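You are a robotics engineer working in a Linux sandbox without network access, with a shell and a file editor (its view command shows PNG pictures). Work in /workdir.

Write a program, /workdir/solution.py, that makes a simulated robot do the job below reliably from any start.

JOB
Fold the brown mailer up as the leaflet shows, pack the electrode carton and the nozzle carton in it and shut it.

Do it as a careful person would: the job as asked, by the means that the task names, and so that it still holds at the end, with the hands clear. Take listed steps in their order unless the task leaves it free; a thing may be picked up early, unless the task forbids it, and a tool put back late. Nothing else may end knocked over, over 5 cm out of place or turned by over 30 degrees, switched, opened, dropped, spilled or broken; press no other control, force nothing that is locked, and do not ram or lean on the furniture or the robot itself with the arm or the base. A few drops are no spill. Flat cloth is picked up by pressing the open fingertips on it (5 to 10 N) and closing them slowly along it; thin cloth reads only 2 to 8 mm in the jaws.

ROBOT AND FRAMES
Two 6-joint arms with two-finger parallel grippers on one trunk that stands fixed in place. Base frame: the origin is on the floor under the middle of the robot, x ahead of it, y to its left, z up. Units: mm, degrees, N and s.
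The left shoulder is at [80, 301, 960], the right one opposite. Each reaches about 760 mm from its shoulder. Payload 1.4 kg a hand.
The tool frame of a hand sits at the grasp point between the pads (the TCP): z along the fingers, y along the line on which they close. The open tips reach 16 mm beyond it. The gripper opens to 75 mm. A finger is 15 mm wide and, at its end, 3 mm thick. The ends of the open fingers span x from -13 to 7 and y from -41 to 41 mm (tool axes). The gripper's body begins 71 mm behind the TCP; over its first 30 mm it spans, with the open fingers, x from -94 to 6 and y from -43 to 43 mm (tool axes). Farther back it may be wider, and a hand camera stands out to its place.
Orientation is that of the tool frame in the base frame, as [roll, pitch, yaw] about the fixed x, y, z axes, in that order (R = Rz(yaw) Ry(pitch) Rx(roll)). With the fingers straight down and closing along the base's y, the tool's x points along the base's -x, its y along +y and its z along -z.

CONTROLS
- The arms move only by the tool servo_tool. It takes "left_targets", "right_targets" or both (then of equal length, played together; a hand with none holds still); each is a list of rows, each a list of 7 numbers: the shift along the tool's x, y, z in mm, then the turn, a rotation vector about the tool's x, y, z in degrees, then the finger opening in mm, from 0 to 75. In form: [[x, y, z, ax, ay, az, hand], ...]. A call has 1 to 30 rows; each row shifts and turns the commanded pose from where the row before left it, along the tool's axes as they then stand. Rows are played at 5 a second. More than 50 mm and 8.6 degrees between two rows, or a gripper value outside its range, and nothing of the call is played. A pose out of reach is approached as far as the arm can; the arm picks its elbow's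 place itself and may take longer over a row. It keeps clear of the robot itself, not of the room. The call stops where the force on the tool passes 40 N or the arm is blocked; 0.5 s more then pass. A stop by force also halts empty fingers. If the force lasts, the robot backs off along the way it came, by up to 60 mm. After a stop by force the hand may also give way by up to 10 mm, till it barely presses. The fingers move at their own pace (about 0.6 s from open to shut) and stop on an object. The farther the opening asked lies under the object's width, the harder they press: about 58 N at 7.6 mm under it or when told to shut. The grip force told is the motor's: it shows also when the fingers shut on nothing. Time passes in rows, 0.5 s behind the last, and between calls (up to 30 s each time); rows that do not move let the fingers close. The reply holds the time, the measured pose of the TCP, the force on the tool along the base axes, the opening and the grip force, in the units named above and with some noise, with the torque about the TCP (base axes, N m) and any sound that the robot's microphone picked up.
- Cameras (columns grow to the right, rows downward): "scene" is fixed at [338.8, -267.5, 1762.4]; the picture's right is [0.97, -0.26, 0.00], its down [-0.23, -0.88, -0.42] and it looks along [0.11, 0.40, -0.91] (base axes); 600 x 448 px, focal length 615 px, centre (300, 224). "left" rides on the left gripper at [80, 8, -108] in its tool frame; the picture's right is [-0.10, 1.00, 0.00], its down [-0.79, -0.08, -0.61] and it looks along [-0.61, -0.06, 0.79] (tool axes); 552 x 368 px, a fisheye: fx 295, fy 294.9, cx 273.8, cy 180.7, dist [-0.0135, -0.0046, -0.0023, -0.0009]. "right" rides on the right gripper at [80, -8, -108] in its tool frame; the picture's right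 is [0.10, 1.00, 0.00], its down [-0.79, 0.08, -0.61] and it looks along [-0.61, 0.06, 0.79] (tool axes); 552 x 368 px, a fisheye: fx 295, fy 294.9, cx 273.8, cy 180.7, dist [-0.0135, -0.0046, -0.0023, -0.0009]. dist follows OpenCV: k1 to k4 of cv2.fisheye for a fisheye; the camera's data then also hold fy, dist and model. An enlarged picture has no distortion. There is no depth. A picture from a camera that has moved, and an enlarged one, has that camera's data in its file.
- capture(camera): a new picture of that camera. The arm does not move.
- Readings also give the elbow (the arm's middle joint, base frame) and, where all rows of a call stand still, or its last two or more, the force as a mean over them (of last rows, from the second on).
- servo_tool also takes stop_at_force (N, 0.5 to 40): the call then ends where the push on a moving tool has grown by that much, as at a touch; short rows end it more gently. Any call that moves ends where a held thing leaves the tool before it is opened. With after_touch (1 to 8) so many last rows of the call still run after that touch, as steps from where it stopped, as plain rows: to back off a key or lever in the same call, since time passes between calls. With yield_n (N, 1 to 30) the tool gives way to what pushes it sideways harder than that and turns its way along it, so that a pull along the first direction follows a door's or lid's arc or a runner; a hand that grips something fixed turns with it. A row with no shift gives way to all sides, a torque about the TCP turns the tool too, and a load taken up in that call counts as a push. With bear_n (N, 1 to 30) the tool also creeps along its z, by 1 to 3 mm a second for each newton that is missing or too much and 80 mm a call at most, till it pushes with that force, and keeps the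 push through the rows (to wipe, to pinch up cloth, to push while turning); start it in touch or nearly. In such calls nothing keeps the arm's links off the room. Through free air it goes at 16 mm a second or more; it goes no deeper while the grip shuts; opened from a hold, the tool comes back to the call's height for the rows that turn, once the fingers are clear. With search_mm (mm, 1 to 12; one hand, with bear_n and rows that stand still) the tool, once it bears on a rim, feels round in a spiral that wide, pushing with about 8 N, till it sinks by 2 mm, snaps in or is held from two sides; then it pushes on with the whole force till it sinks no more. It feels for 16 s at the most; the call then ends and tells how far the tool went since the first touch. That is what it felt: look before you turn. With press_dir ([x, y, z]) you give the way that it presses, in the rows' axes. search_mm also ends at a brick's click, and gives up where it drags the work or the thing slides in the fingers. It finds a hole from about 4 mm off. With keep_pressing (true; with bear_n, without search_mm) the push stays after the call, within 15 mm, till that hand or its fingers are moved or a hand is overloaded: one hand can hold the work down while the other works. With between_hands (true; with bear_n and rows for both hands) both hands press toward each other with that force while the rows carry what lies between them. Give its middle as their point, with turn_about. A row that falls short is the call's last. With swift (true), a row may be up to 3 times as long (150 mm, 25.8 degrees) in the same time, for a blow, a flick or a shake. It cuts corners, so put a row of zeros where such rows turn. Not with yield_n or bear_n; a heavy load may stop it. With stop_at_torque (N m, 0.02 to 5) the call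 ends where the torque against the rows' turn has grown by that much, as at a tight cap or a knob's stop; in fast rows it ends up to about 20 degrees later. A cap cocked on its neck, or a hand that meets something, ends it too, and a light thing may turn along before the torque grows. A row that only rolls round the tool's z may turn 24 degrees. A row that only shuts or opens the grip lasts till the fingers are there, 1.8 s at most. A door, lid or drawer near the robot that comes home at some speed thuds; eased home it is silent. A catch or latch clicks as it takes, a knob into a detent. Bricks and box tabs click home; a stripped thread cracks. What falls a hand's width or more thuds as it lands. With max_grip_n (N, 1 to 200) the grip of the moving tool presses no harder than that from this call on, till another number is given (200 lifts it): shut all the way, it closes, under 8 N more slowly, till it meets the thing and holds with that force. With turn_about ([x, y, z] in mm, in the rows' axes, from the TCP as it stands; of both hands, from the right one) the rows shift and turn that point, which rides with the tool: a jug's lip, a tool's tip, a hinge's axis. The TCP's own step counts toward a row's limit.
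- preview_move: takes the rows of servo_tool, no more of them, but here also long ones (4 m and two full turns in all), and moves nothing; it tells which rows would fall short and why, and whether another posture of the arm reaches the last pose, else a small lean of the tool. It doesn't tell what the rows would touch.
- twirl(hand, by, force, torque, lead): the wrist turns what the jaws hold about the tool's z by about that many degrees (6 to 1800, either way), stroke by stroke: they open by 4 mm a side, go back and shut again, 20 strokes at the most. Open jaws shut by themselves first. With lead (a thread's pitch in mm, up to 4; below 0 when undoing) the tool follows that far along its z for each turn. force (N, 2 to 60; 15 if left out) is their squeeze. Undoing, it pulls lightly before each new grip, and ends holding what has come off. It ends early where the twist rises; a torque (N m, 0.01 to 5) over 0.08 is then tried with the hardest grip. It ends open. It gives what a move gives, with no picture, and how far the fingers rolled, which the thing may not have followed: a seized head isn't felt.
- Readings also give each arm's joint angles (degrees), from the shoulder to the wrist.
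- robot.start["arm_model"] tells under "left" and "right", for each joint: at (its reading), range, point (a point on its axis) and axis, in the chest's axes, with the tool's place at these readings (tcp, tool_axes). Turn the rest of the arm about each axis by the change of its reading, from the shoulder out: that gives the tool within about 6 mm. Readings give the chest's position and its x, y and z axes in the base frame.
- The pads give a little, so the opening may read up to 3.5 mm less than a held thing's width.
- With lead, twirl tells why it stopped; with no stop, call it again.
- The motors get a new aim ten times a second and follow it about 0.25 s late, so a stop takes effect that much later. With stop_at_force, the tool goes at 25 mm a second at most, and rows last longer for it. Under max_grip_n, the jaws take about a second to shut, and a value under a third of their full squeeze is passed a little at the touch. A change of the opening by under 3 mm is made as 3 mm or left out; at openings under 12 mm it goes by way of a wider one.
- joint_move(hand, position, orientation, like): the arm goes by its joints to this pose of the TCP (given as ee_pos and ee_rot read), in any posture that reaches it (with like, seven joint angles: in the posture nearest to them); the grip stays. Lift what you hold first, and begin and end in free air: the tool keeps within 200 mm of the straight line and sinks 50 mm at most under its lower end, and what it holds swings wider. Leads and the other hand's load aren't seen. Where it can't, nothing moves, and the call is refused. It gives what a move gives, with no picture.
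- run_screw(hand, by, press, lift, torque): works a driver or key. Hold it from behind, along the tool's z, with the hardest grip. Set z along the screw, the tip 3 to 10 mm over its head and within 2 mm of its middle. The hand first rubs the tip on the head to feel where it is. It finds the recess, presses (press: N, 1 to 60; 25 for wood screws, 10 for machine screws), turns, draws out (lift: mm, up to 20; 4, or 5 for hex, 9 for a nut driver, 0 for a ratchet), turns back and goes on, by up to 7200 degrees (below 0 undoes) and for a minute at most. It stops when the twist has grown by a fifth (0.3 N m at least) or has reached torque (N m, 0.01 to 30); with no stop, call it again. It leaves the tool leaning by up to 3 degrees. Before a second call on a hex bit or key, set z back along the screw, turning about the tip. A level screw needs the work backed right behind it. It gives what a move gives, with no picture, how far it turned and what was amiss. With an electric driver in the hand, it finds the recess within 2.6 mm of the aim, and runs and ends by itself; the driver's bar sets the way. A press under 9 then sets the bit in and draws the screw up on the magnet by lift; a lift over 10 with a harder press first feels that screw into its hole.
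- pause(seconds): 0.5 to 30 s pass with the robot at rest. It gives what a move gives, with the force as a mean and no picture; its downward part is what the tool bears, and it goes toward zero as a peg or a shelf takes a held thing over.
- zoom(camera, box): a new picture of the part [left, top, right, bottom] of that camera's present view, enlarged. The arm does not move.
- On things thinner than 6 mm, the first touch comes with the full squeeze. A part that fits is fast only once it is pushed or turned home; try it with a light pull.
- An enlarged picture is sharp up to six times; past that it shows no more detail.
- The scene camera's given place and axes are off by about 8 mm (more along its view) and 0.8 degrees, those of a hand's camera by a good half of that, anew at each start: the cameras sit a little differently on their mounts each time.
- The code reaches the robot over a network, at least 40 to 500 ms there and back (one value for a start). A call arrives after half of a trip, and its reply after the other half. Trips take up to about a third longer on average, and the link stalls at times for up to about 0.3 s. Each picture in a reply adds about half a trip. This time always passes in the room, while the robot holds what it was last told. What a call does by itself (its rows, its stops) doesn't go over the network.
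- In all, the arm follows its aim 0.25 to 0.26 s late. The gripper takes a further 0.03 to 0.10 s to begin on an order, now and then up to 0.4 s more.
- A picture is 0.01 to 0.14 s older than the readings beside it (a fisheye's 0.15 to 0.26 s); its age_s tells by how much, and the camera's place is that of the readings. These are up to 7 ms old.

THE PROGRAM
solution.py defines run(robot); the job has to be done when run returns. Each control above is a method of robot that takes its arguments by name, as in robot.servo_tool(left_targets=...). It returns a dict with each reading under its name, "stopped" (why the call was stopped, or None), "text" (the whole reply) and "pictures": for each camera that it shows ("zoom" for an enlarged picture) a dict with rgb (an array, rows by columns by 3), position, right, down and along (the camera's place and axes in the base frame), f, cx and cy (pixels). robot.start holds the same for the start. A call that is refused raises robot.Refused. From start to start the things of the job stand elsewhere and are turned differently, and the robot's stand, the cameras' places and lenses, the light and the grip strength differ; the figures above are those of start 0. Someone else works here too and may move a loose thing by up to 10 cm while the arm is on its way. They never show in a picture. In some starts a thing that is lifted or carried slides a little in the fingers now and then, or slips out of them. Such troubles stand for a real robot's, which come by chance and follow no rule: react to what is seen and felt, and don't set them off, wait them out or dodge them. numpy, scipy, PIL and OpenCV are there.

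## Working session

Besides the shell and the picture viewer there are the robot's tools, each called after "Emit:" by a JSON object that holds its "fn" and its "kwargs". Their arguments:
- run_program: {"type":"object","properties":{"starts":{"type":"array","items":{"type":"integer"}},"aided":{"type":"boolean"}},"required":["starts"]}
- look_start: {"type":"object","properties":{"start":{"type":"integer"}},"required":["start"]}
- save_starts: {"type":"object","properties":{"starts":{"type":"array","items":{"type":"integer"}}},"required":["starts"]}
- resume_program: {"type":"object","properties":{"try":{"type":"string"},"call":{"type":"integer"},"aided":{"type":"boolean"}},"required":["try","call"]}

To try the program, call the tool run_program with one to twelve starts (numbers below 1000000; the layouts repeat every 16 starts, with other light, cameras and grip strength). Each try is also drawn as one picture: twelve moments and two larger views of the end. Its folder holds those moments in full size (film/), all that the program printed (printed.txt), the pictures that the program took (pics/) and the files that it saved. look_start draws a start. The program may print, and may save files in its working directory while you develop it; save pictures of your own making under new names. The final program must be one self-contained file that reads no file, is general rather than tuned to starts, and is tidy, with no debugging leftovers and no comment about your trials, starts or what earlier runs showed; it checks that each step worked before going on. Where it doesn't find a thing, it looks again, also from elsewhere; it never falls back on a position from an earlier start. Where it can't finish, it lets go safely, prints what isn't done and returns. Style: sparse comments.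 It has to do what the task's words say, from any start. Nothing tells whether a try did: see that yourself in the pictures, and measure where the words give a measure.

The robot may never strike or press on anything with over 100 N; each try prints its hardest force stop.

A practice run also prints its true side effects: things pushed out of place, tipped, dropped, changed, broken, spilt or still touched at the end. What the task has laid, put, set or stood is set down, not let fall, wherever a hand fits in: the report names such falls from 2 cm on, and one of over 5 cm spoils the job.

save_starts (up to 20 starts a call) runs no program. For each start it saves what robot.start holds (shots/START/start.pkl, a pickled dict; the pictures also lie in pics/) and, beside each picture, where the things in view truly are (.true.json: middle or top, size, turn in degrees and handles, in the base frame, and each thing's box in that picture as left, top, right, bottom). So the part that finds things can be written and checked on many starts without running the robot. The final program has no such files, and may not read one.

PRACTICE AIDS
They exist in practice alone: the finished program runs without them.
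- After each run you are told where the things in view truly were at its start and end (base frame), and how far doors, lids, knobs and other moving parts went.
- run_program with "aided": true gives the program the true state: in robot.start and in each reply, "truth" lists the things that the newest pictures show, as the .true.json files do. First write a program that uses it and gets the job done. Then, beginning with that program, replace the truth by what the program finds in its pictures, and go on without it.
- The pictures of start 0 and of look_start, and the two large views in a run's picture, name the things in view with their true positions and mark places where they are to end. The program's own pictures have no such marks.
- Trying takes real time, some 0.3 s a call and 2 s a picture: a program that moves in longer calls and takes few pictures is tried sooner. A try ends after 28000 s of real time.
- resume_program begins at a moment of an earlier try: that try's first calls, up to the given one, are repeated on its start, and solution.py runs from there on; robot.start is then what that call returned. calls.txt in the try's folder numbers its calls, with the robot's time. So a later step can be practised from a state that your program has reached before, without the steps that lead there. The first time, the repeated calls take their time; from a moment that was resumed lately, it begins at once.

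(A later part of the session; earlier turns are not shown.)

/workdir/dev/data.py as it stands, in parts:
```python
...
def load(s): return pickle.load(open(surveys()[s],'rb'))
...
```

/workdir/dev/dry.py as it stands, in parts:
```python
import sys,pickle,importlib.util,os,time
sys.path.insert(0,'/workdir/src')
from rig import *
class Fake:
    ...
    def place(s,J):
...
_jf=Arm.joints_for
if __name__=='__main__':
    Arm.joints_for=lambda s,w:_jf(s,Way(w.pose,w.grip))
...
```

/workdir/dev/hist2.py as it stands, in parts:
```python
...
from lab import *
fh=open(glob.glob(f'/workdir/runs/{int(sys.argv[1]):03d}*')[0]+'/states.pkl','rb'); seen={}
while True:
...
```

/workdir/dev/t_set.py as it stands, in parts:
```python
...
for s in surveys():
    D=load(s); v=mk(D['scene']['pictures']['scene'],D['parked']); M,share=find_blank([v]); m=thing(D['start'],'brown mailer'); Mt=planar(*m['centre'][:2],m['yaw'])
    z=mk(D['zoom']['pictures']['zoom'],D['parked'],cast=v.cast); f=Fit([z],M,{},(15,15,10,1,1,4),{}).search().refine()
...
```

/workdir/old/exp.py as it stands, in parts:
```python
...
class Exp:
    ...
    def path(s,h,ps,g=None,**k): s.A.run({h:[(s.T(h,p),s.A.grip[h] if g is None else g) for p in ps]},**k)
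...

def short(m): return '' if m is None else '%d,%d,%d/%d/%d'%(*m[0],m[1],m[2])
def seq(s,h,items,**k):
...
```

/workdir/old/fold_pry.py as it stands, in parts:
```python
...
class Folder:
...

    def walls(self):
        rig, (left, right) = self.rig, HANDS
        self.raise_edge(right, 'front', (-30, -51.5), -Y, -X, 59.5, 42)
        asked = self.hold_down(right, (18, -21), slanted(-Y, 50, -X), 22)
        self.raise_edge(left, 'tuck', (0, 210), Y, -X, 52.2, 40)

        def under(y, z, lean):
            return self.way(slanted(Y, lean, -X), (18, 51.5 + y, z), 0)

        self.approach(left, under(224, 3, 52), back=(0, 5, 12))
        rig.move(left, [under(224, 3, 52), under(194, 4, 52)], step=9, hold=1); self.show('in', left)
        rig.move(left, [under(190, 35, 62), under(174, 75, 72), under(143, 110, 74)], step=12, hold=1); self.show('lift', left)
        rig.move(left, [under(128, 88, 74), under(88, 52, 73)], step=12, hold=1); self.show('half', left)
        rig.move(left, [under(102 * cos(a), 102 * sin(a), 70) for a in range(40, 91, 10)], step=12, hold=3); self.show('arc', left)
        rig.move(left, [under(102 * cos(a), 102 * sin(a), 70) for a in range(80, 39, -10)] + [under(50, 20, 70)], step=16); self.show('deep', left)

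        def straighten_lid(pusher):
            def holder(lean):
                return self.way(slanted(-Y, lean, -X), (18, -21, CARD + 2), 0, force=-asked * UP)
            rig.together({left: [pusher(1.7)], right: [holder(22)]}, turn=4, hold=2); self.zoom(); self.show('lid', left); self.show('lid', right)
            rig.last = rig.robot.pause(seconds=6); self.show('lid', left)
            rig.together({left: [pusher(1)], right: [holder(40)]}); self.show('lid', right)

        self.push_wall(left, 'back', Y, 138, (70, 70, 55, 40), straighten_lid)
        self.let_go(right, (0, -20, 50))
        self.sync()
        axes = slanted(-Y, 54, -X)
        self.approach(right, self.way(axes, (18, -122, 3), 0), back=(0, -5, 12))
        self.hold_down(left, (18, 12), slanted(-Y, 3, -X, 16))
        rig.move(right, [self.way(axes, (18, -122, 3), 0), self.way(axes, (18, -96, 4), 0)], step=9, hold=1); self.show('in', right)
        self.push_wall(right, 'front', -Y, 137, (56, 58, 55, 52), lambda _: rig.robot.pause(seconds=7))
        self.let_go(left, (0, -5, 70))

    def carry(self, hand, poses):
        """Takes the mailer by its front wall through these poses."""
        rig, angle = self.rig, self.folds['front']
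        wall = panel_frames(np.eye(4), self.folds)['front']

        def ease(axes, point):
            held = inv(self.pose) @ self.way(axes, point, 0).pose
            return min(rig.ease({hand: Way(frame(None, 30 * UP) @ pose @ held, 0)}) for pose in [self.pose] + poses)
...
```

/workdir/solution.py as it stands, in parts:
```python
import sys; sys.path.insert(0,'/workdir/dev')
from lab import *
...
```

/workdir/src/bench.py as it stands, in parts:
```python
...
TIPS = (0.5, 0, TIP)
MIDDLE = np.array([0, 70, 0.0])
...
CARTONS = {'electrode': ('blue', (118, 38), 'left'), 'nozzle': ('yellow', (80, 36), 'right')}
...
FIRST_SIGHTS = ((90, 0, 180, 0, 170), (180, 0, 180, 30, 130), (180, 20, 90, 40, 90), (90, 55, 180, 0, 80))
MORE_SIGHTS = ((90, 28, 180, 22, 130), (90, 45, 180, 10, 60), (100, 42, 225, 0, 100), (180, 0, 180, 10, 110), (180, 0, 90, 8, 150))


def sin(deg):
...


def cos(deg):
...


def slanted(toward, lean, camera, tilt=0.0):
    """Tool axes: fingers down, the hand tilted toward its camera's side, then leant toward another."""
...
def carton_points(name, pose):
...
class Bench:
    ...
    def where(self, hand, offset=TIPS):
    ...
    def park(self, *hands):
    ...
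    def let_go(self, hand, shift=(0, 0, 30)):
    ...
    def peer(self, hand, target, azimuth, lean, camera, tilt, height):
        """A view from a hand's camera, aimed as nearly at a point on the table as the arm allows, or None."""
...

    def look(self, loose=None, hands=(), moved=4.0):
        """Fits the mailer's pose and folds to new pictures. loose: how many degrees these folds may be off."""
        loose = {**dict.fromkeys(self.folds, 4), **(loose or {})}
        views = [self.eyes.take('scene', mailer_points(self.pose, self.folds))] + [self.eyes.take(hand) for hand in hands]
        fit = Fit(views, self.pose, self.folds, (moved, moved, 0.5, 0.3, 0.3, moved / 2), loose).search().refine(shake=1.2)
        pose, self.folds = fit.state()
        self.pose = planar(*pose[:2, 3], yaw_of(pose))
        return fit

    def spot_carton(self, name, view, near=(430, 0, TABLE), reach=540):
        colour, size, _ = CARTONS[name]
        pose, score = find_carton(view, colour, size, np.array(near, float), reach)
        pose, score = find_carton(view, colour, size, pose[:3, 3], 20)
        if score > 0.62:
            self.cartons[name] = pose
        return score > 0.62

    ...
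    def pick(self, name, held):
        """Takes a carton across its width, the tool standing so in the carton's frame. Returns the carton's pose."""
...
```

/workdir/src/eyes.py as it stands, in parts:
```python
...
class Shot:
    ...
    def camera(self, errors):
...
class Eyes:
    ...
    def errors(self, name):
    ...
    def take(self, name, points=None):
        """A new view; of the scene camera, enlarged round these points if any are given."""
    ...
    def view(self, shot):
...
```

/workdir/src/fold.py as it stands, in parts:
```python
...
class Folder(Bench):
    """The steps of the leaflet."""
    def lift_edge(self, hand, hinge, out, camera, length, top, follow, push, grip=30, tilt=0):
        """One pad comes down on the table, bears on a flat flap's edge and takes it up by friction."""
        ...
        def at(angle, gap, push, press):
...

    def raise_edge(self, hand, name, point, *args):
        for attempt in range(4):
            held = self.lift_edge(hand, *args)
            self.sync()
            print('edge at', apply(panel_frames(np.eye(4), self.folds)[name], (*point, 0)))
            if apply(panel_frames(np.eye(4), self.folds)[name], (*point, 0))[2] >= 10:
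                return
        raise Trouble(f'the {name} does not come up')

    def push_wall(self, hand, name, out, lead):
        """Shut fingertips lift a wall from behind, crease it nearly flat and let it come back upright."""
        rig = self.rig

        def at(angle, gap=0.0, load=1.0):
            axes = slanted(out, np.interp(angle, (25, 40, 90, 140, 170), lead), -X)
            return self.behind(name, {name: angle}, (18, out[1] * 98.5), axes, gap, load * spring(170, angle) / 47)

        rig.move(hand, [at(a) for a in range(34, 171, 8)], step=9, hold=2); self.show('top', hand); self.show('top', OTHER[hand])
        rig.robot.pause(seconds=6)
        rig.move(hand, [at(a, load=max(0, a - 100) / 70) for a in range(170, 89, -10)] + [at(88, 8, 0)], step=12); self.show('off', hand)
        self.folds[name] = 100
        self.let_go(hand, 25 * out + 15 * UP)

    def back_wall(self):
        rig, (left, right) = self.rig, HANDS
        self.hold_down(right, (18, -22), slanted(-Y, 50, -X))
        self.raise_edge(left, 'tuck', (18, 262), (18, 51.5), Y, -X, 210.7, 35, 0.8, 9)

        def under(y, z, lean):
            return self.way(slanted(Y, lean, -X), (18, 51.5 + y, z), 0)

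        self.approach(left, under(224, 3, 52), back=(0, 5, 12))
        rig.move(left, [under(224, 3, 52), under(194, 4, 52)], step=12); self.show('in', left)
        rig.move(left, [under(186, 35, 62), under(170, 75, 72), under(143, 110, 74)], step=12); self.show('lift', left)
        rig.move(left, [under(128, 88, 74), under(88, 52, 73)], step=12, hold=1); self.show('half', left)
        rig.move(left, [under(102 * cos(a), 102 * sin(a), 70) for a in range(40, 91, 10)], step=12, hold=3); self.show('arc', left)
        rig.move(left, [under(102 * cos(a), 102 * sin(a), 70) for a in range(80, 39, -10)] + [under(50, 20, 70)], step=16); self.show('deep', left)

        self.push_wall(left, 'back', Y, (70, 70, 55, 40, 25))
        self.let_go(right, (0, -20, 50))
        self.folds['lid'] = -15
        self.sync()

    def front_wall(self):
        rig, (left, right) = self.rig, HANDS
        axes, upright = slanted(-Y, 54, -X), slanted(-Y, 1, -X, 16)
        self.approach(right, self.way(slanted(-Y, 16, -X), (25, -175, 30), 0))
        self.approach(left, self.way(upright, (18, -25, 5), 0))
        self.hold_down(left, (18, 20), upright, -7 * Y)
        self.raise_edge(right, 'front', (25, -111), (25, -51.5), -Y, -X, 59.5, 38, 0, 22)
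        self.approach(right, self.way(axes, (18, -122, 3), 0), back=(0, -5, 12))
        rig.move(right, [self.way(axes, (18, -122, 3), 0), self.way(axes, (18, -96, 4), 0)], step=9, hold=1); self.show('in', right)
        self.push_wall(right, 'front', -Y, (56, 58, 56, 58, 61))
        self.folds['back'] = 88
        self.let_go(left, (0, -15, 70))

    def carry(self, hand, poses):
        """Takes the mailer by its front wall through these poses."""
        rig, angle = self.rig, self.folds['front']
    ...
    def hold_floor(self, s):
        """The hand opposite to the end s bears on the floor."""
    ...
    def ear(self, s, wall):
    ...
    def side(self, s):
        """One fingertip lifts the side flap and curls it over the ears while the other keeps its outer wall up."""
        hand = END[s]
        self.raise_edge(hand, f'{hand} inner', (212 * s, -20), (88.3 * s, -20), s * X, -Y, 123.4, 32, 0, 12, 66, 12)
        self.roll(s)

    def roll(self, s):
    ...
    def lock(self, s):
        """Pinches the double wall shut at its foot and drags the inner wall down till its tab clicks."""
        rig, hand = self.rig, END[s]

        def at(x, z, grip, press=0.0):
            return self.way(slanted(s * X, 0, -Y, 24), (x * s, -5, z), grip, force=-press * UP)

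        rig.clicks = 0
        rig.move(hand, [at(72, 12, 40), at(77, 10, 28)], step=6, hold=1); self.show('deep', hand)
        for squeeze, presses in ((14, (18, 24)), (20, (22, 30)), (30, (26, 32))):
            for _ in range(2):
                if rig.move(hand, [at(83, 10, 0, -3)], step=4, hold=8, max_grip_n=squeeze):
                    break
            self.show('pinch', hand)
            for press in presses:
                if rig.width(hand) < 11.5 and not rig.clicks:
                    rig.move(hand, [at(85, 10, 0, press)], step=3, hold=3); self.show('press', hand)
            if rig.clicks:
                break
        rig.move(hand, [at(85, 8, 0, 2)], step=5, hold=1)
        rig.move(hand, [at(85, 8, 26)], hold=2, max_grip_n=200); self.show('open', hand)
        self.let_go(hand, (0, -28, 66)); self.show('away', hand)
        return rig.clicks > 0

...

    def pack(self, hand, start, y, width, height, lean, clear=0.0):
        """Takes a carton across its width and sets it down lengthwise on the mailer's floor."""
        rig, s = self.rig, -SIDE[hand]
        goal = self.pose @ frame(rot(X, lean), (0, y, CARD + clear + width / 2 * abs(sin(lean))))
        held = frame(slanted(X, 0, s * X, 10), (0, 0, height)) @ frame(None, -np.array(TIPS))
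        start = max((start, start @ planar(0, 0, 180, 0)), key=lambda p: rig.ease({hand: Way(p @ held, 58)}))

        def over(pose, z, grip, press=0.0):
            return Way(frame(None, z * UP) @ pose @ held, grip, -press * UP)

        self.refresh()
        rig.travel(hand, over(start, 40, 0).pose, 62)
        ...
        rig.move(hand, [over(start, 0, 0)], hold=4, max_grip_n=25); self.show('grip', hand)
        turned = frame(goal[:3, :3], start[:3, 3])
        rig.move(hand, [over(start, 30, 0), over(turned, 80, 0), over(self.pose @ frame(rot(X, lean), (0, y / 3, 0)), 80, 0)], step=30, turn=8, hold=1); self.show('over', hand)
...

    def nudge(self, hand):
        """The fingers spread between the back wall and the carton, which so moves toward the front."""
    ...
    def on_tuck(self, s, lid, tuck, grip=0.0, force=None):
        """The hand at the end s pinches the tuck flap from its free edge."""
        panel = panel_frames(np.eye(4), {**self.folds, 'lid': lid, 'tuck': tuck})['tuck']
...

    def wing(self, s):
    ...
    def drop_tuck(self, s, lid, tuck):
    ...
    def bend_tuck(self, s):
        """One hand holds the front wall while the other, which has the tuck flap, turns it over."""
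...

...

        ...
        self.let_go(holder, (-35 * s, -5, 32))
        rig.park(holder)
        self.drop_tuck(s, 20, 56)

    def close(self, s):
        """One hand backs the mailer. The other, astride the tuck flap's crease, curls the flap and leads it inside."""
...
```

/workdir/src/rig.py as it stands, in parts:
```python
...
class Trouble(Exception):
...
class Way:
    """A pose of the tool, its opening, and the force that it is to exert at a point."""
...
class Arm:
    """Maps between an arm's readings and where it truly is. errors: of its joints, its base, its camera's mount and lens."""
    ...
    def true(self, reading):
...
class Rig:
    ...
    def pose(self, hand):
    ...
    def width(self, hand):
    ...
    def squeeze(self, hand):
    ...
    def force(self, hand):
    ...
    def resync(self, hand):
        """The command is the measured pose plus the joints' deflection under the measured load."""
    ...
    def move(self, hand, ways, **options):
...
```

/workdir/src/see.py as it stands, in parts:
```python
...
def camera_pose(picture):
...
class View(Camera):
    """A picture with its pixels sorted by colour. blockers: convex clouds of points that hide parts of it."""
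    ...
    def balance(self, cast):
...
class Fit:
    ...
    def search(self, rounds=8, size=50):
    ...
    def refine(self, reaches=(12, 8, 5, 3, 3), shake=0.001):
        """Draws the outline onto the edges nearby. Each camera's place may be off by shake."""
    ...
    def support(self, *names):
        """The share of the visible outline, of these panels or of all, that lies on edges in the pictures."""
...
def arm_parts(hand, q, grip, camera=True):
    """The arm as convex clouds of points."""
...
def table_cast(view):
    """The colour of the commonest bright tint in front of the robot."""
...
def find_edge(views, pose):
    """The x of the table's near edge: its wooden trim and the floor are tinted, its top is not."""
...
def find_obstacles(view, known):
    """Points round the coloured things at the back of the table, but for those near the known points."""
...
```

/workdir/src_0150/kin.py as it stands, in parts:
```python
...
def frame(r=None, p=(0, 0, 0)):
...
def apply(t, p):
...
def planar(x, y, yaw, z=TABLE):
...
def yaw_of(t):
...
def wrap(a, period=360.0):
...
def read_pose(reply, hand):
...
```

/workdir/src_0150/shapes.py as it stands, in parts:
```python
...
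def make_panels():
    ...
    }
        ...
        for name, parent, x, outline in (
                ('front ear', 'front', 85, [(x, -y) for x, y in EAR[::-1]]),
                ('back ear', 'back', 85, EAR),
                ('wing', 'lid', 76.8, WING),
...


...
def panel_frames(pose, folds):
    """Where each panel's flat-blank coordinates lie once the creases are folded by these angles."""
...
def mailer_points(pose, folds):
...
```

```bash
cd /workdir; python3 - <<'E'
s=open('src/bench.py').read()
a=s.index('    def look(self'); b=s.index('    def spot_carton(')
s=s[:a]+'''    def views(self, hands, peering):
        """The scene camera's view of the mailer, those of some hands as they stand, and those of others sent to look."""
        for hand in peering:
            self.park(hand)
        points = mailer_points(self.pose, self.folds)
        views = [self.eyes.take('scene', points)] + [self.eyes.take(hand) for hand in hands]
        for hand in peering:
            if hand != peering[0]:
                self.park(peering[0])
            views.append(self.peer(hand, apply(self.pose, (0, 15, 0)), *BOX_SIGHT))
        return [view for view in views if view]

    def look(self, loose=None, hands=(), peering=(), moved=4.0):
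        """Fits the mailer's pose and folds to new pictures. loose: how many degrees these folds may be off."""
        loose = {**dict.fromkeys(self.folds, 4), **(loose or {})}
        fit = Fit(self.views(hands, peering), self.pose, self.folds, (moved, moved, 0.5, 0.3, 0.3, moved / 2), loose)
        pose, self.folds = fit.search().refine(shake=1.2).state()
        self.pose = planar(*pose[:2, 3], yaw_of(pose))
        return fit

'''+s[b:]
s=s.replace("(180, 0, 90, 8, 150))\n","(180, 0, 90, 8, 150))\nBOX_SIGHT = (90, 20, 150, 20, 130)\n")
open('src/bench.py','w').write(s)

s=open('src/fold.py').read()
a=s.index('    def raise_edge('); b=s.index('    def push_wall(')
s=s[:a]+'''    def raise_edge(self, hand, names, point, *args):
        """Lifts a flap's edge till it stays high enough for fingertips to pass under. names: its panels, inner first."""
        for attempt in range(5):
            self.lift_edge(hand, *args)
            self.folds[names[0]] = max(self.folds.get(names[0], 0), 4)
            self.look({name: 12 if len(names) == 1 else 6 for name in names}, hands=(hand,), moved=2.5)
            height = apply(panel_frames(np.eye(4), self.folds)[names[-1]], (*point, 0))[2]
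            print('edge at', round(height, 1))
            if height >= 10:
                return
        raise Trouble(f'the {names[-1]} flap does not come up')

'''+s[b:]
s=s.replace("self.raise_edge(left, 'tuck', ","self.raise_edge(left, ('back', 'lid', 'tuck'), ")
s=s.replace("self.raise_edge(right, 'front', ","self.raise_edge(right, ('front',), ")
s=s.replace("self.raise_edge(hand, f'{hand} inner', ","self.raise_edge(hand, (f'{hand} outer', f'{hand} top', f'{hand} inner'), ")
s=s.replace("""        self.folds['lid'] = -15
        self.sync()
""","""        self.folds.update(lid=-8, tuck=0)
        self.park(left)
        self.look({'back': 8, 'lid': 12, 'tuck': 8}, hands=(right,))
""")
s=s.replace("""        self.let_go(left, (0, -15, 70))
""","""        self.let_go(left, (0, -15, 70))
        self.park(right)
        self.look({'front': 10, 'back': 10, 'lid': 8}, hands=(left,))
""")
s=s.replace("        rig.park(holder)\n        self.drop_tuck(s, 20, 56)\n","        self.park(holder)\n        self.drop_tuck(s, 8, 54)\n")
a=s.index("    def pack(self"); b=s.index("        turned = frame(goal")
s=s[:a]+'''    def pack(self, name, y, height, lean, clear=0.0):
        """Sets a carton down lengthwise on the mailer's floor."""
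        rig, (_, (_, width), hand) = self.rig, CARTONS[name]
        goal = self.pose @ frame(rot(X, lean), (0, y, CARD + clear + width / 2 * abs(sin(lean))))
        held = frame(slanted(X, 0, -SIDE[hand] * X, 10), (0, 0, height)) @ frame(None, -np.array(TIPS))
        start = self.pick(name, held)
        del self.cartons[name]

        def over(pose, z, grip, press=0.0):
            return Way(frame(None, z * UP) @ pose @ held, grip, -press * UP)

'''+s[b:]
s=s.replace("""        rig.move(hand, [at(85, 8, 0, 2)], step=5, hold=1)
""","""        self.folds.update({f'{hand} {name}': 90 for name in ('outer', 'top', 'inner', 'front ear', 'back ear')})
        rig.move(hand, [at(85, 8, 0, 2)], step=5, hold=1)
""")
s+='''
    def walls(self):
        self.back_wall()
        self.front_wall()
        low = self.fixtures[(self.fixtures[:, 2] == TABLE) & (abs(self.fixtures[:, 1]) < 170), 0]
        x = np.clip(low.min(initial=900) - 170, 385, 405)
        self.carry('left', [planar((self.pose[0, 3] + x) / 2, -20, -45), planar(x, 0, -90)])
        self.look(peering=('left',), moved=8)

    def ears(self):
        for s in (1, -1):
            self.hold_floor(s)
            self.ear(s, 'back')
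            self.look({f'{END[s]} back ear': 12, f'{END[s]} front ear': 10, 'front': 6}, hands=(END[s],), moved=3)
            self.ear(s, 'front')
            loose = {f'{end} {wall} ear': 10 for end in HANDS for wall in ('front', 'back')}
            if s == 1:
                self.let_go('left', (-30, 0, 70))
                self.park('left')
            self.look({**loose, 'front': 6, 'back': 6}, hands=(END[s],), moved=3)

    def sides(self):
        for s in (-1, 1):
            if s == 1:
                self.hold_floor(s)
            print('CLICK', self.side(s))
            self.park(END[s])
            self.let_go(END[-s], (-30 * s, 0, 70))
            self.park(END[-s])
            self.look({f'{END[s]} {name}': 8 for name in ('outer', 'top', 'inner')}, peering=(END[-s],))

    def fill(self):
        self.park()
        self.pack('electrode', 3, 6, 11)
        self.nudge('left')
        self.look(peering=('left',))
        self.park()
        self.pack('nozzle', 26, 8, 16, 8)
        self.let_go('right', (0, -25, 60))
        self.look(peering=('right',))

    def shut(self):
        self.park()
        self.wing(1)
        self.drop_tuck(-1, 5, 0)
        self.park()
        self.look({'right wing': 12, 'lid': 8, 'tuck': 8}, peering=('right',))
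        self.park()
        self.wing(-1)
        self.park('left')
        self.bend_tuck(1)
        self.park()
        self.look({'left wing': 12, 'lid': 10, 'tuck': 12}, peering=('right',))
        self.park()
        self.close(1)
        self.park()
        self.look({'lid': 12}, peering=('right',))
        self.park()
'''
s=s.replace("        self.roll(s)\n","        return self.roll(s)\n")
open('src/fold.py','w').write(s)
E
cat > dev/lab.py <<'E'
import sys,pickle,os,glob,traceback,time
sys.path.insert(0,'/workdir/src')
from fold import *
np.set_printoptions(precision=1,suppress=True,linewidth=170)
def tname(n): return n[13:].replace(' wall top',' top').replace(' wall','').replace('lid wing','wing').replace('tuck flap','tuck').replace('lid tuck','tuck').replace('lid flap','tuck')
def angles(T): return {tname(t['name']):round(t['now'],1) for t in T if 'now' in t}
def thing(T,name): return next((t for t in T if t['name']==name),None)
PIV={'front':(0,-51.5),'back':(0,51.5),'left outer':(-88.2,0),'right outer':(88.2,0)}
def true_pose(T):
    m=thing(T,'brown mailer')
    if not m: return None
    A=[(0,0)]; B=[m['centre'][:2]]
    for t in T:
        if 'pivot' in t and tname(t['name']) in PIV: A.append(PIV[tname(t['name'])]); B.append(t['pivot'][:2])
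    A,B=np.array(A,float),np.array(B,float); a,b=A-A.mean(0),B-B.mean(0); w=60**2
    yaw=np.degrees(np.arctan2((a[:,0]*b[:,1]-a[:,1]*b[:,0]).sum()+w*sin(m['yaw']),(a*b).sum()+w*cos(m['yaw'])))
    return planar(*(B.mean(0)-rot(UP,yaw)[:2,:2]@A.mean(0)),yaw)
def ab(k): return k.replace('left ','L').replace('right ','R').replace('front ear','fe').replace('back ear','be')
def lean(r): return {k:v for k,v in r.items() if k!='pictures'}
class Count:
    def __init__(s,robot,n=0): s.r=robot; s.n=n; s.start=robot.start; s.Refused=robot.Refused; s.truth={}
    def __getattr__(s,k):
        f=getattr(s.r,k)
        def g(**a):
            r=f(**a); s.n+=1; J=s.__dict__.get('J')
            if k not in('capture','zoom'): s.truth={}
            s.truth.update({t['name']:t for t in r.get('truth',[])})
            if J is not None and type(s.r).__name__!='Fake':
                with open('states.pkl','ab') as fh: pickle.dump(J.state(lean(r if 'left_ee_pos' in r else J.rig.last)),fh)
            return r
        return g
class Lab(Folder):
    trust=False; G=np.eye(4)
    def state(s,last): return dict(arms=s.rig.arms,pose=s.pose,folds=s.folds,n=s.rig.robot.n,seen=s.seen,last=last,x=s.eyes.x,casts=s.eyes.casts,cartons=s.cartons,G=s.G,edge=s.edge,foot=s.fixtures[s.fixtures[:,2]==TABLE].astype('i2'))
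    def T(s): return list(s.rig.robot.truth.values())
    def show(s,tag,h,off=TIPS):
        r=s.rig.last; T=r.get('truth',[]); m=thing(T,'brown mailer'); a=angles(T)
        ch={ab(k):v for k,v in a.items() if abs(v-s.seen.get(k,0))>.9}; s.seen.update({k:v for k,v in a.items() if ab(k) in ch})
        P=''
        if m: d=inv(s.pose)@s.G@true_pose(T); P='%d,%d/%d/%d'%(*d[:2,3].round(),round(yaw_of(d)),m['tilt'])
        extra=[f'{k}={v}' for k,v in r.items() if 'sound' in k or 'heard' in k or 'click' in k]
        print(s.rig.robot.n,tag,h[0],s.where(h,off).round().astype(int),(s.rig.force(h)@s.pose[:3,:3]).round().astype(int),'g%.1f/%d'%(s.rig.width(h),s.rig.squeeze(h)),P if P!=s.seen.get('P') else '',' '.join(f'{k}={v}' for k,v in ch.items()),*extra); s.seen['P']=P
    def dump(s,name,d):
        with open(name+'.pkl','ab') as fh: pickle.dump(d,fh)
    def survey(s,sights):
        v=Folder.survey(s,sights); s.eyes.take('scene'); P=true_pose(s.T())
        if P is not None: s.G=s.pose@inv(P)
        print(s.rig.robot.n,'SURVEY',len(v),len(s.eyes.sights),s.pose[:2,3],round(yaw_of(s.pose),1),'t',s.rig.last['t']); pickle.dump(dict(sights=s.eyes.sights,tips=s.eyes.tips,blanks=s.eyes.blanks,x=s.eyes.x),open('eyes.pkl','wb'))
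        return v
    def views(s,*a):
        v=Folder.views(s,*a); s.kept=[(w.shot.picture,w.pose,w.shot.camera(s.eyes.errors(w.shot.name))[2],np.packbits(w.open>0),s.eyes.casts[w.shot.name],w.shot.name) for w in v]; return v
    def look(s,loose=None,hands=(),peering=(),moved=4.0):
        before=s.pose,dict(s.folds); fit=Folder.look(s,loose,hands,peering,moved); T=s.T(); P=true_pose(T); A=angles(T); tag=sys._getframe(1).f_code.co_name
        s.dump('looks',dict(n=s.rig.robot.n,tag=tag,views=s.kept,before=before,loose=loose,moved=moved,pose=None if P is None else s.G@P,folds=A,T=T,G=s.G))
        txt=''; bad=False
        if P is not None:
            d=inv(s.G@P)@s.pose; txt='err %.1f,%.1f/%.1f'%(*d[:2,3],yaw_of(d)); bad=np.linalg.norm(d[:2,3])>5 or abs(yaw_of(d))>3
            if bad and not s.trust: s.pose=s.G@P; txt+=' OVERRIDE'
        for k,v in A.items():
            e=s.folds.get(k,0)-v
            if abs(e)>4 or k in (loose or {}): txt+=f' {ab(k)}={v:.0f}'+(f'({e:+.0f})' if abs(e)>2 else '')
            if abs(e)>4 and not s.trust: s.folds[k]=v
        print(s.rig.robot.n,'LOOK',tag,'sup %.2f/%d'%(fit.support(),fit.met.sum()),txt,'t',round(s.rig.last['t'])); return fit
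    def spot_carton(s,name,view,*a):
        ok=Folder.spot_carton(s,name,view,*a); t=thing(s.T(),name+' carton'); txt=''
        if ok and t: d=inv(s.G@planar(*t['centre'][:2],t['yaw']))@s.cartons[name]; txt='%.1f,%.1f/%.0f'%(*d[:2,3],wrap(yaw_of(d),180))
        print(s.rig.robot.n,'SPOT',name,view.shot.name,ok,txt); return ok
    def drag(s,path,holds):
        print('DRAG',[(p[:2,3].round().tolist(),round(yaw_of(p))) for p in (path[0],path[-1])],[h[0].tolist() for h in holds.values()]); Folder.drag(s,path,holds)
    def cartons_now(s):
        for n in CARTONS:
            t=thing(s.T(),n+' carton')
            if t: print('CARTON',n,apply(inv(s.pose)@s.G,t['centre']),round(wrap(t['yaw']-yaw_of(s.pose),180)),t['tilt'])
def begin(robot,state=None,cls=Lab):
    robot=Count(robot,1)
    if state:
        fh=open(glob.glob(f'/workdir/runs/{state[0]:03d}_start{state[1]}')[0]+'/states.pkl','rb')
        while True:
            d=pickle.load(fh)
            if d['n']==state[2]: break
        first=pickle.load(open(glob.glob(f'/workdir/runs/{state[0]:03d}_start{state[1]}')[0]+'/first.pkl','rb')); robot.start={**d['last'],'pictures':first}
    pickle.dump(robot.start['pictures'],open('first.pkl','wb'))
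    J=cls(Rig(robot)); J.seen={}
    if state:
        J.rig.arms=d['arms']; J.pose=d['pose']; J.folds=d['folds']; robot.n=d['n']; J.seen=d['seen']; J.eyes.x=d['x']; J.eyes.casts=d['casts']; J.cartons=d['cartons']; J.G=d['G']; J.edge=d['edge']
        J.fixtures=np.concatenate([d['foot']+np.array((0.25*z,0,z)) for z in range(0,251,25)])
        if d['last']['stopped']:
            for h in HANDS: J.rig.resync(h)
        if type(robot.r).__name__=='Fake': robot.r.place(J)
    robot.J=J
    if type(robot.r).__name__=='Fake': robot.r.J=J
    return J
E
cat > dev/dry2.py <<'E'
import sys; sys.path.insert(0,'/workdir/dev')
from lab import *
from dry import Fake,_jf
import io,contextlib
Arm.joints_for=lambda s,w:_jf(s,Way(w.pose,w.grip))
class Dry(Lab):
    def show(s,*a): pass
    def learn(s): pass
    def find_blank(s):
        s.pose=true_pose(s.TT); s.park()
    def take_stock(s):
        for n in CARTONS:
            t=thing(s.TT,n+' carton') or thing(s.T2,n+' carton'); s.cartons[n]=planar(*t['centre'][:2],t['yaw'])
        s.fixtures=s.FX
    def survey(s,sights):
        for h in HANDS:
            got=[bool(s.peer(h,apply(s.pose,MIDDLE),*g)) for g in sights]; s.park(h)
            if not all(got): print('DRY: sights',h,got)
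        return []
    def spot_carton(s,*a): return True
    def holds(s,n): return True
    def look(s,loose=None,hands=(),peering=(),moved=4):
        if len(s.views(hands,peering))<1+len(hands)+len(peering): print('DRY: no peer')
        if sys._getframe(1).f_code.co_name=='raise_edge': s.folds[list(loose)[0]]=14 if len(loose)==1 else 6
    def views(s,*a): return Folder.views(s,*a)
if __name__=='__main__':
    import json,bench
    EDGE={0:309,1:261,2:309,3:309,4:309,5:150,6:210,7:309,8:150,9:210,10:309,11:261}
    os.chdir('/tmp')
    for st in map(int,sys.argv[2:]):
        f=Fake(st); start=pickle.load(open(f'/workdir/shots/{st}/start.pkl','rb')); TT=[]
        for c in ('scene','left','right'):
            j=json.load(open(f'/workdir/shots/{st}/pics/000_{c}.true.json')); TT+=j if isinstance(j,list) else j['things']
        J=begin(f,cls=Dry); J.TT=J.T2=TT; pic=start['pictures']['scene']
        sv=glob.glob(f'/workdir/runs/064_start{st+16}/survey.pkl'); r=start
        if sv: D=pickle.load(open(sv[0],'rb')); pic=D['scene']['pictures']['scene']; r=D['parked']; J.T2=D['scene']['truth']
        v=View(pic,camera_pose(pic),(0,0,0),SHELF_PARTS+[p for h in HANDS for p in arm_parts(h,ik(h,read_pose(r,h))[0],75)]); v.balance(table_cast(v))
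        J.FX=J.fixtures; J.pose=true_pose(TT); J.take_stock(); J.FX=find_obstacles(v,np.concatenate([mailer_points(J.pose,{})]+[carton_points(*i) for i in J.cartons.items()]))
        e=EDGE.get(st) or find_edge([v],J.pose); bench.find_edge=lambda *a:e; J.eyes.take=lambda *a:1
        print('== start',st,'edge',e,'foot',J.FX[abs(J.FX[:,1])<170][:,0].min()); t=time.time()
        for step in sys.argv[1].split(','):
            out=io.StringIO()
            try:
                with contextlib.redirect_stdout(out): getattr(J,step)()
            except Trouble as x: print(out.getvalue(),step,'TROUBLE',x); break
            print(step,round(f.t),*[l.replace('DRY: ','') for l in out.getvalue().split('\n') if l.startswith(('DRY','DRAG'))])
        print('cpu',round(time.time()-t))
E
time python3 dev/dry2.py prepare 0 1 2 3 4 5 6 7 8 9 10 11 12 13 14 15
```

```text
== start 0 edge 309 foot 765.0
prepare 139 DRAG [([453.0, 150.0], -125), ([325.0, 22.0], -83)] [[-118.0, 30.0], [118.0, 30.0]] DRAG [([325.0, 22.0], -83), ([348.0, -22.0], -42)] [[-55.0, 80.0], [185.0, 0.0]] DRAG [([348.0, -22.0], -42), ([395.0, -40.0], 0)] [[-55.0, 135.0], [55.0, -85.0]] sights left [False, False, True, True, True] sights right [False, True, True, True, True]
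cpu 6
== start 1 edge 261 foot 696.0
 prepare TROUBLE the left hand cannot reach [583. 248. 826.]
cpu 2
== start 2 edge 309 foot 753.0
 prepare TROUBLE the right hand cannot reach [ 563. -365.  826.]
cpu 2
== start 3 edge 309 foot 723.0
prepare 127 DRAG [([460.0, 28.0], -92), ([345.0, -19.0], -46)] [[-55.0, 80.0], [118.0, -30.0]] DRAG [([345.0, -19.0], -46), ([395.0, -40.0], 0)] [[-55.0, 135.0], [108.0, -75.0]] sights left [False, False, True, True, True] sights right [False, True, True, True, True]
cpu 6
== start 4 edge 309 foot 750.0
 prepare TROUBLE the left hand cannot reach [575. 295. 826.]
cpu 2
== start 5 edge 150 foot 549.0
prepare 129 sights left [True, False, True, True] sights right [True, False, True, True] {'shelf': 6} {'shelf': 6} {'shelf': 6} DRAG [([306.0, 29.0], -108), ([269.0, 8.0], -72)] [[-118.0, 30.0], [118.0, 30.0]] DRAG [([269.0, 8.0], -72), ([294.0, -27.0], -36)] [[-108.0, 75.0], [118.0, -30.0]] DRAG [([294.0, -27.0], -36), ([335.0, -40.0], 0)] [[-55.0, 135.0], [55.0, -85.0]] sights left [False, False, True, True, True] sights right [False, True, True, True, True]
cpu 6
== start 6 edge 210 foot 627.0
prepare 139 DRAG [([417.0, -25.0], -127), ([271.0, 44.0], -101)] [[-118.0, 30.0], [118.0, 30.0]] DRAG [([271.0, 44.0], -101), ([286.0, -14.0], -51)] [[-108.0, 75.0], [118.0, 30.0]] DRAG [([286.0, -14.0], -51), ([340.0, -40.0], 0)] [[-55.0, 135.0], [55.0, -85.0]] sights left [False, False, True, True, True] sights right [False, True, True, True, True]
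cpu 8
== start 7 edge 309 foot 753.0
prepare 127 DRAG [([483.0, 33.0], -94), ([363.0, -19.0], -47)] [[-108.0, 75.0], [108.0, -75.0]] DRAG [([363.0, -19.0], -47), ([395.0, -40.0], 0)] [[-55.0, 135.0], [55.0, -85.0]] sights left [False, False, True, True, True] sights right [False, True, True, True, True]
cpu 6
== start 8 edge 150 foot 558.0
prepare 123 sights left [True, False, False, True] sights right [True, False, True, True] DRAG [([318.0, 148.0], 63), ([372.0, -30.0], 32)] [[118.0, 30.0], [-118.0, -30.0]] DRAG [([372.0, -30.0], 32), ([275.0, -40.0], 0)] [[55.0, 135.0], [55.0, -85.0]] DRAG [([275.0, -40.0], 0), ([335.0, -40.0], 0)] [[55.0, 135.0], [55.0, -85.0]] sights left [False, False, True, True, True] sights right [False, True, True, True, True]
cpu 6
== start 9 edge 210 foot 639.0
prepare 110 sights left [True, False, True, True] sights right [True, False, True, True] DRAG [([399.0, -125.0], -9), ([340.0, -40.0], 0)] [[55.0, 135.0], [-55.0, -85.0]] sights left [False, False, True, True, True] sights right [False, True, True, True, True]
cpu 5
== start 10 edge 309 foot 774.0
prepare 150 DRAG [([491.0, 46.0], -165), ([337.0, 69.0], -124)] [[-108.0, -75.0], [108.0, 75.0]] DRAG [([337.0, 69.0], -124), ([326.0, 21.0], -83)] [[-118.0, 30.0], [108.0, 75.0]] DRAG [([326.0, 21.0], -83), ([349.0, -23.0], -41)] [[-55.0, 80.0], [185.0, 0.0]] DRAG [([349.0, -23.0], -41), ([395.0, -40.0], 0)] [[-55.0, 135.0], [55.0, -85.0]] sights left [False, False, True, True, True] sights right [False, True, True, True, True]
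cpu 7
== start 11 edge 261 foot 654.0
DRY: sights left [True, False, True, True]
DRY: sights right [True, False, True, True]
 prepare TROUBLE the left hand cannot reach [573. 164. 826.]
cpu 2
== start 12 edge 324.0 foot 744.0
 prepare TROUBLE the left hand cannot reach [537. 250. 826.]
cpu 2
== start 13 edge 252.0 foot 672.0
prepare 125 DRAG [([407.0, 25.0], -79), ([337.0, -24.0], -40)] [[-108.0, 75.0], [108.0, -75.0]] DRAG [([337.0, -24.0], -40), ([382.0, -40.0], 0)] [[-55.0, 135.0], [55.0, -85.0]] sights left [False, False, True, True, True] sights right [False, True, True, True, True]
cpu 5
== start 14 edge 219.0 foot 657.0
prepare 122 sights left [True, False, True, True] sights right [True, False, True, True] DRAG [([374.0, 60.0], -86), ([301.0, -21.0], -43)] [[-108.0, 75.0], [108.0, -75.0]] DRAG [([301.0, -21.0], -43), ([349.0, -40.0], 0)] [[-55.0, 135.0], [55.0, -85.0]] sights left [False, False, True, True, True] sights right [False, True, True, True, True]
cpu 5
== start 15 edge 261.0 foot 693.0
prepare 129 sights left [True, False, True, True] sights right [True, False, True, True] DRAG [([372.0, -27.0], -117), ([323.0, 15.0], -78)] [[-118.0, 30.0], [118.0, -30.0]] DRAG [([323.0, 15.0], -78), ([347.0, -24.0], -39)] [[-108.0, 75.0], [118.0, -30.0]] DRAG [([347.0, -24.0], -39), ([391.0, -40.0], 0)] [[-55.0, 135.0], [55.0, -85.0]] sights left [False, False, True, True, True] sights right [False, True, True, True, True]
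cpu 6
real	1m16.666s
user	1m16.449s
sys	0m0.169s
```

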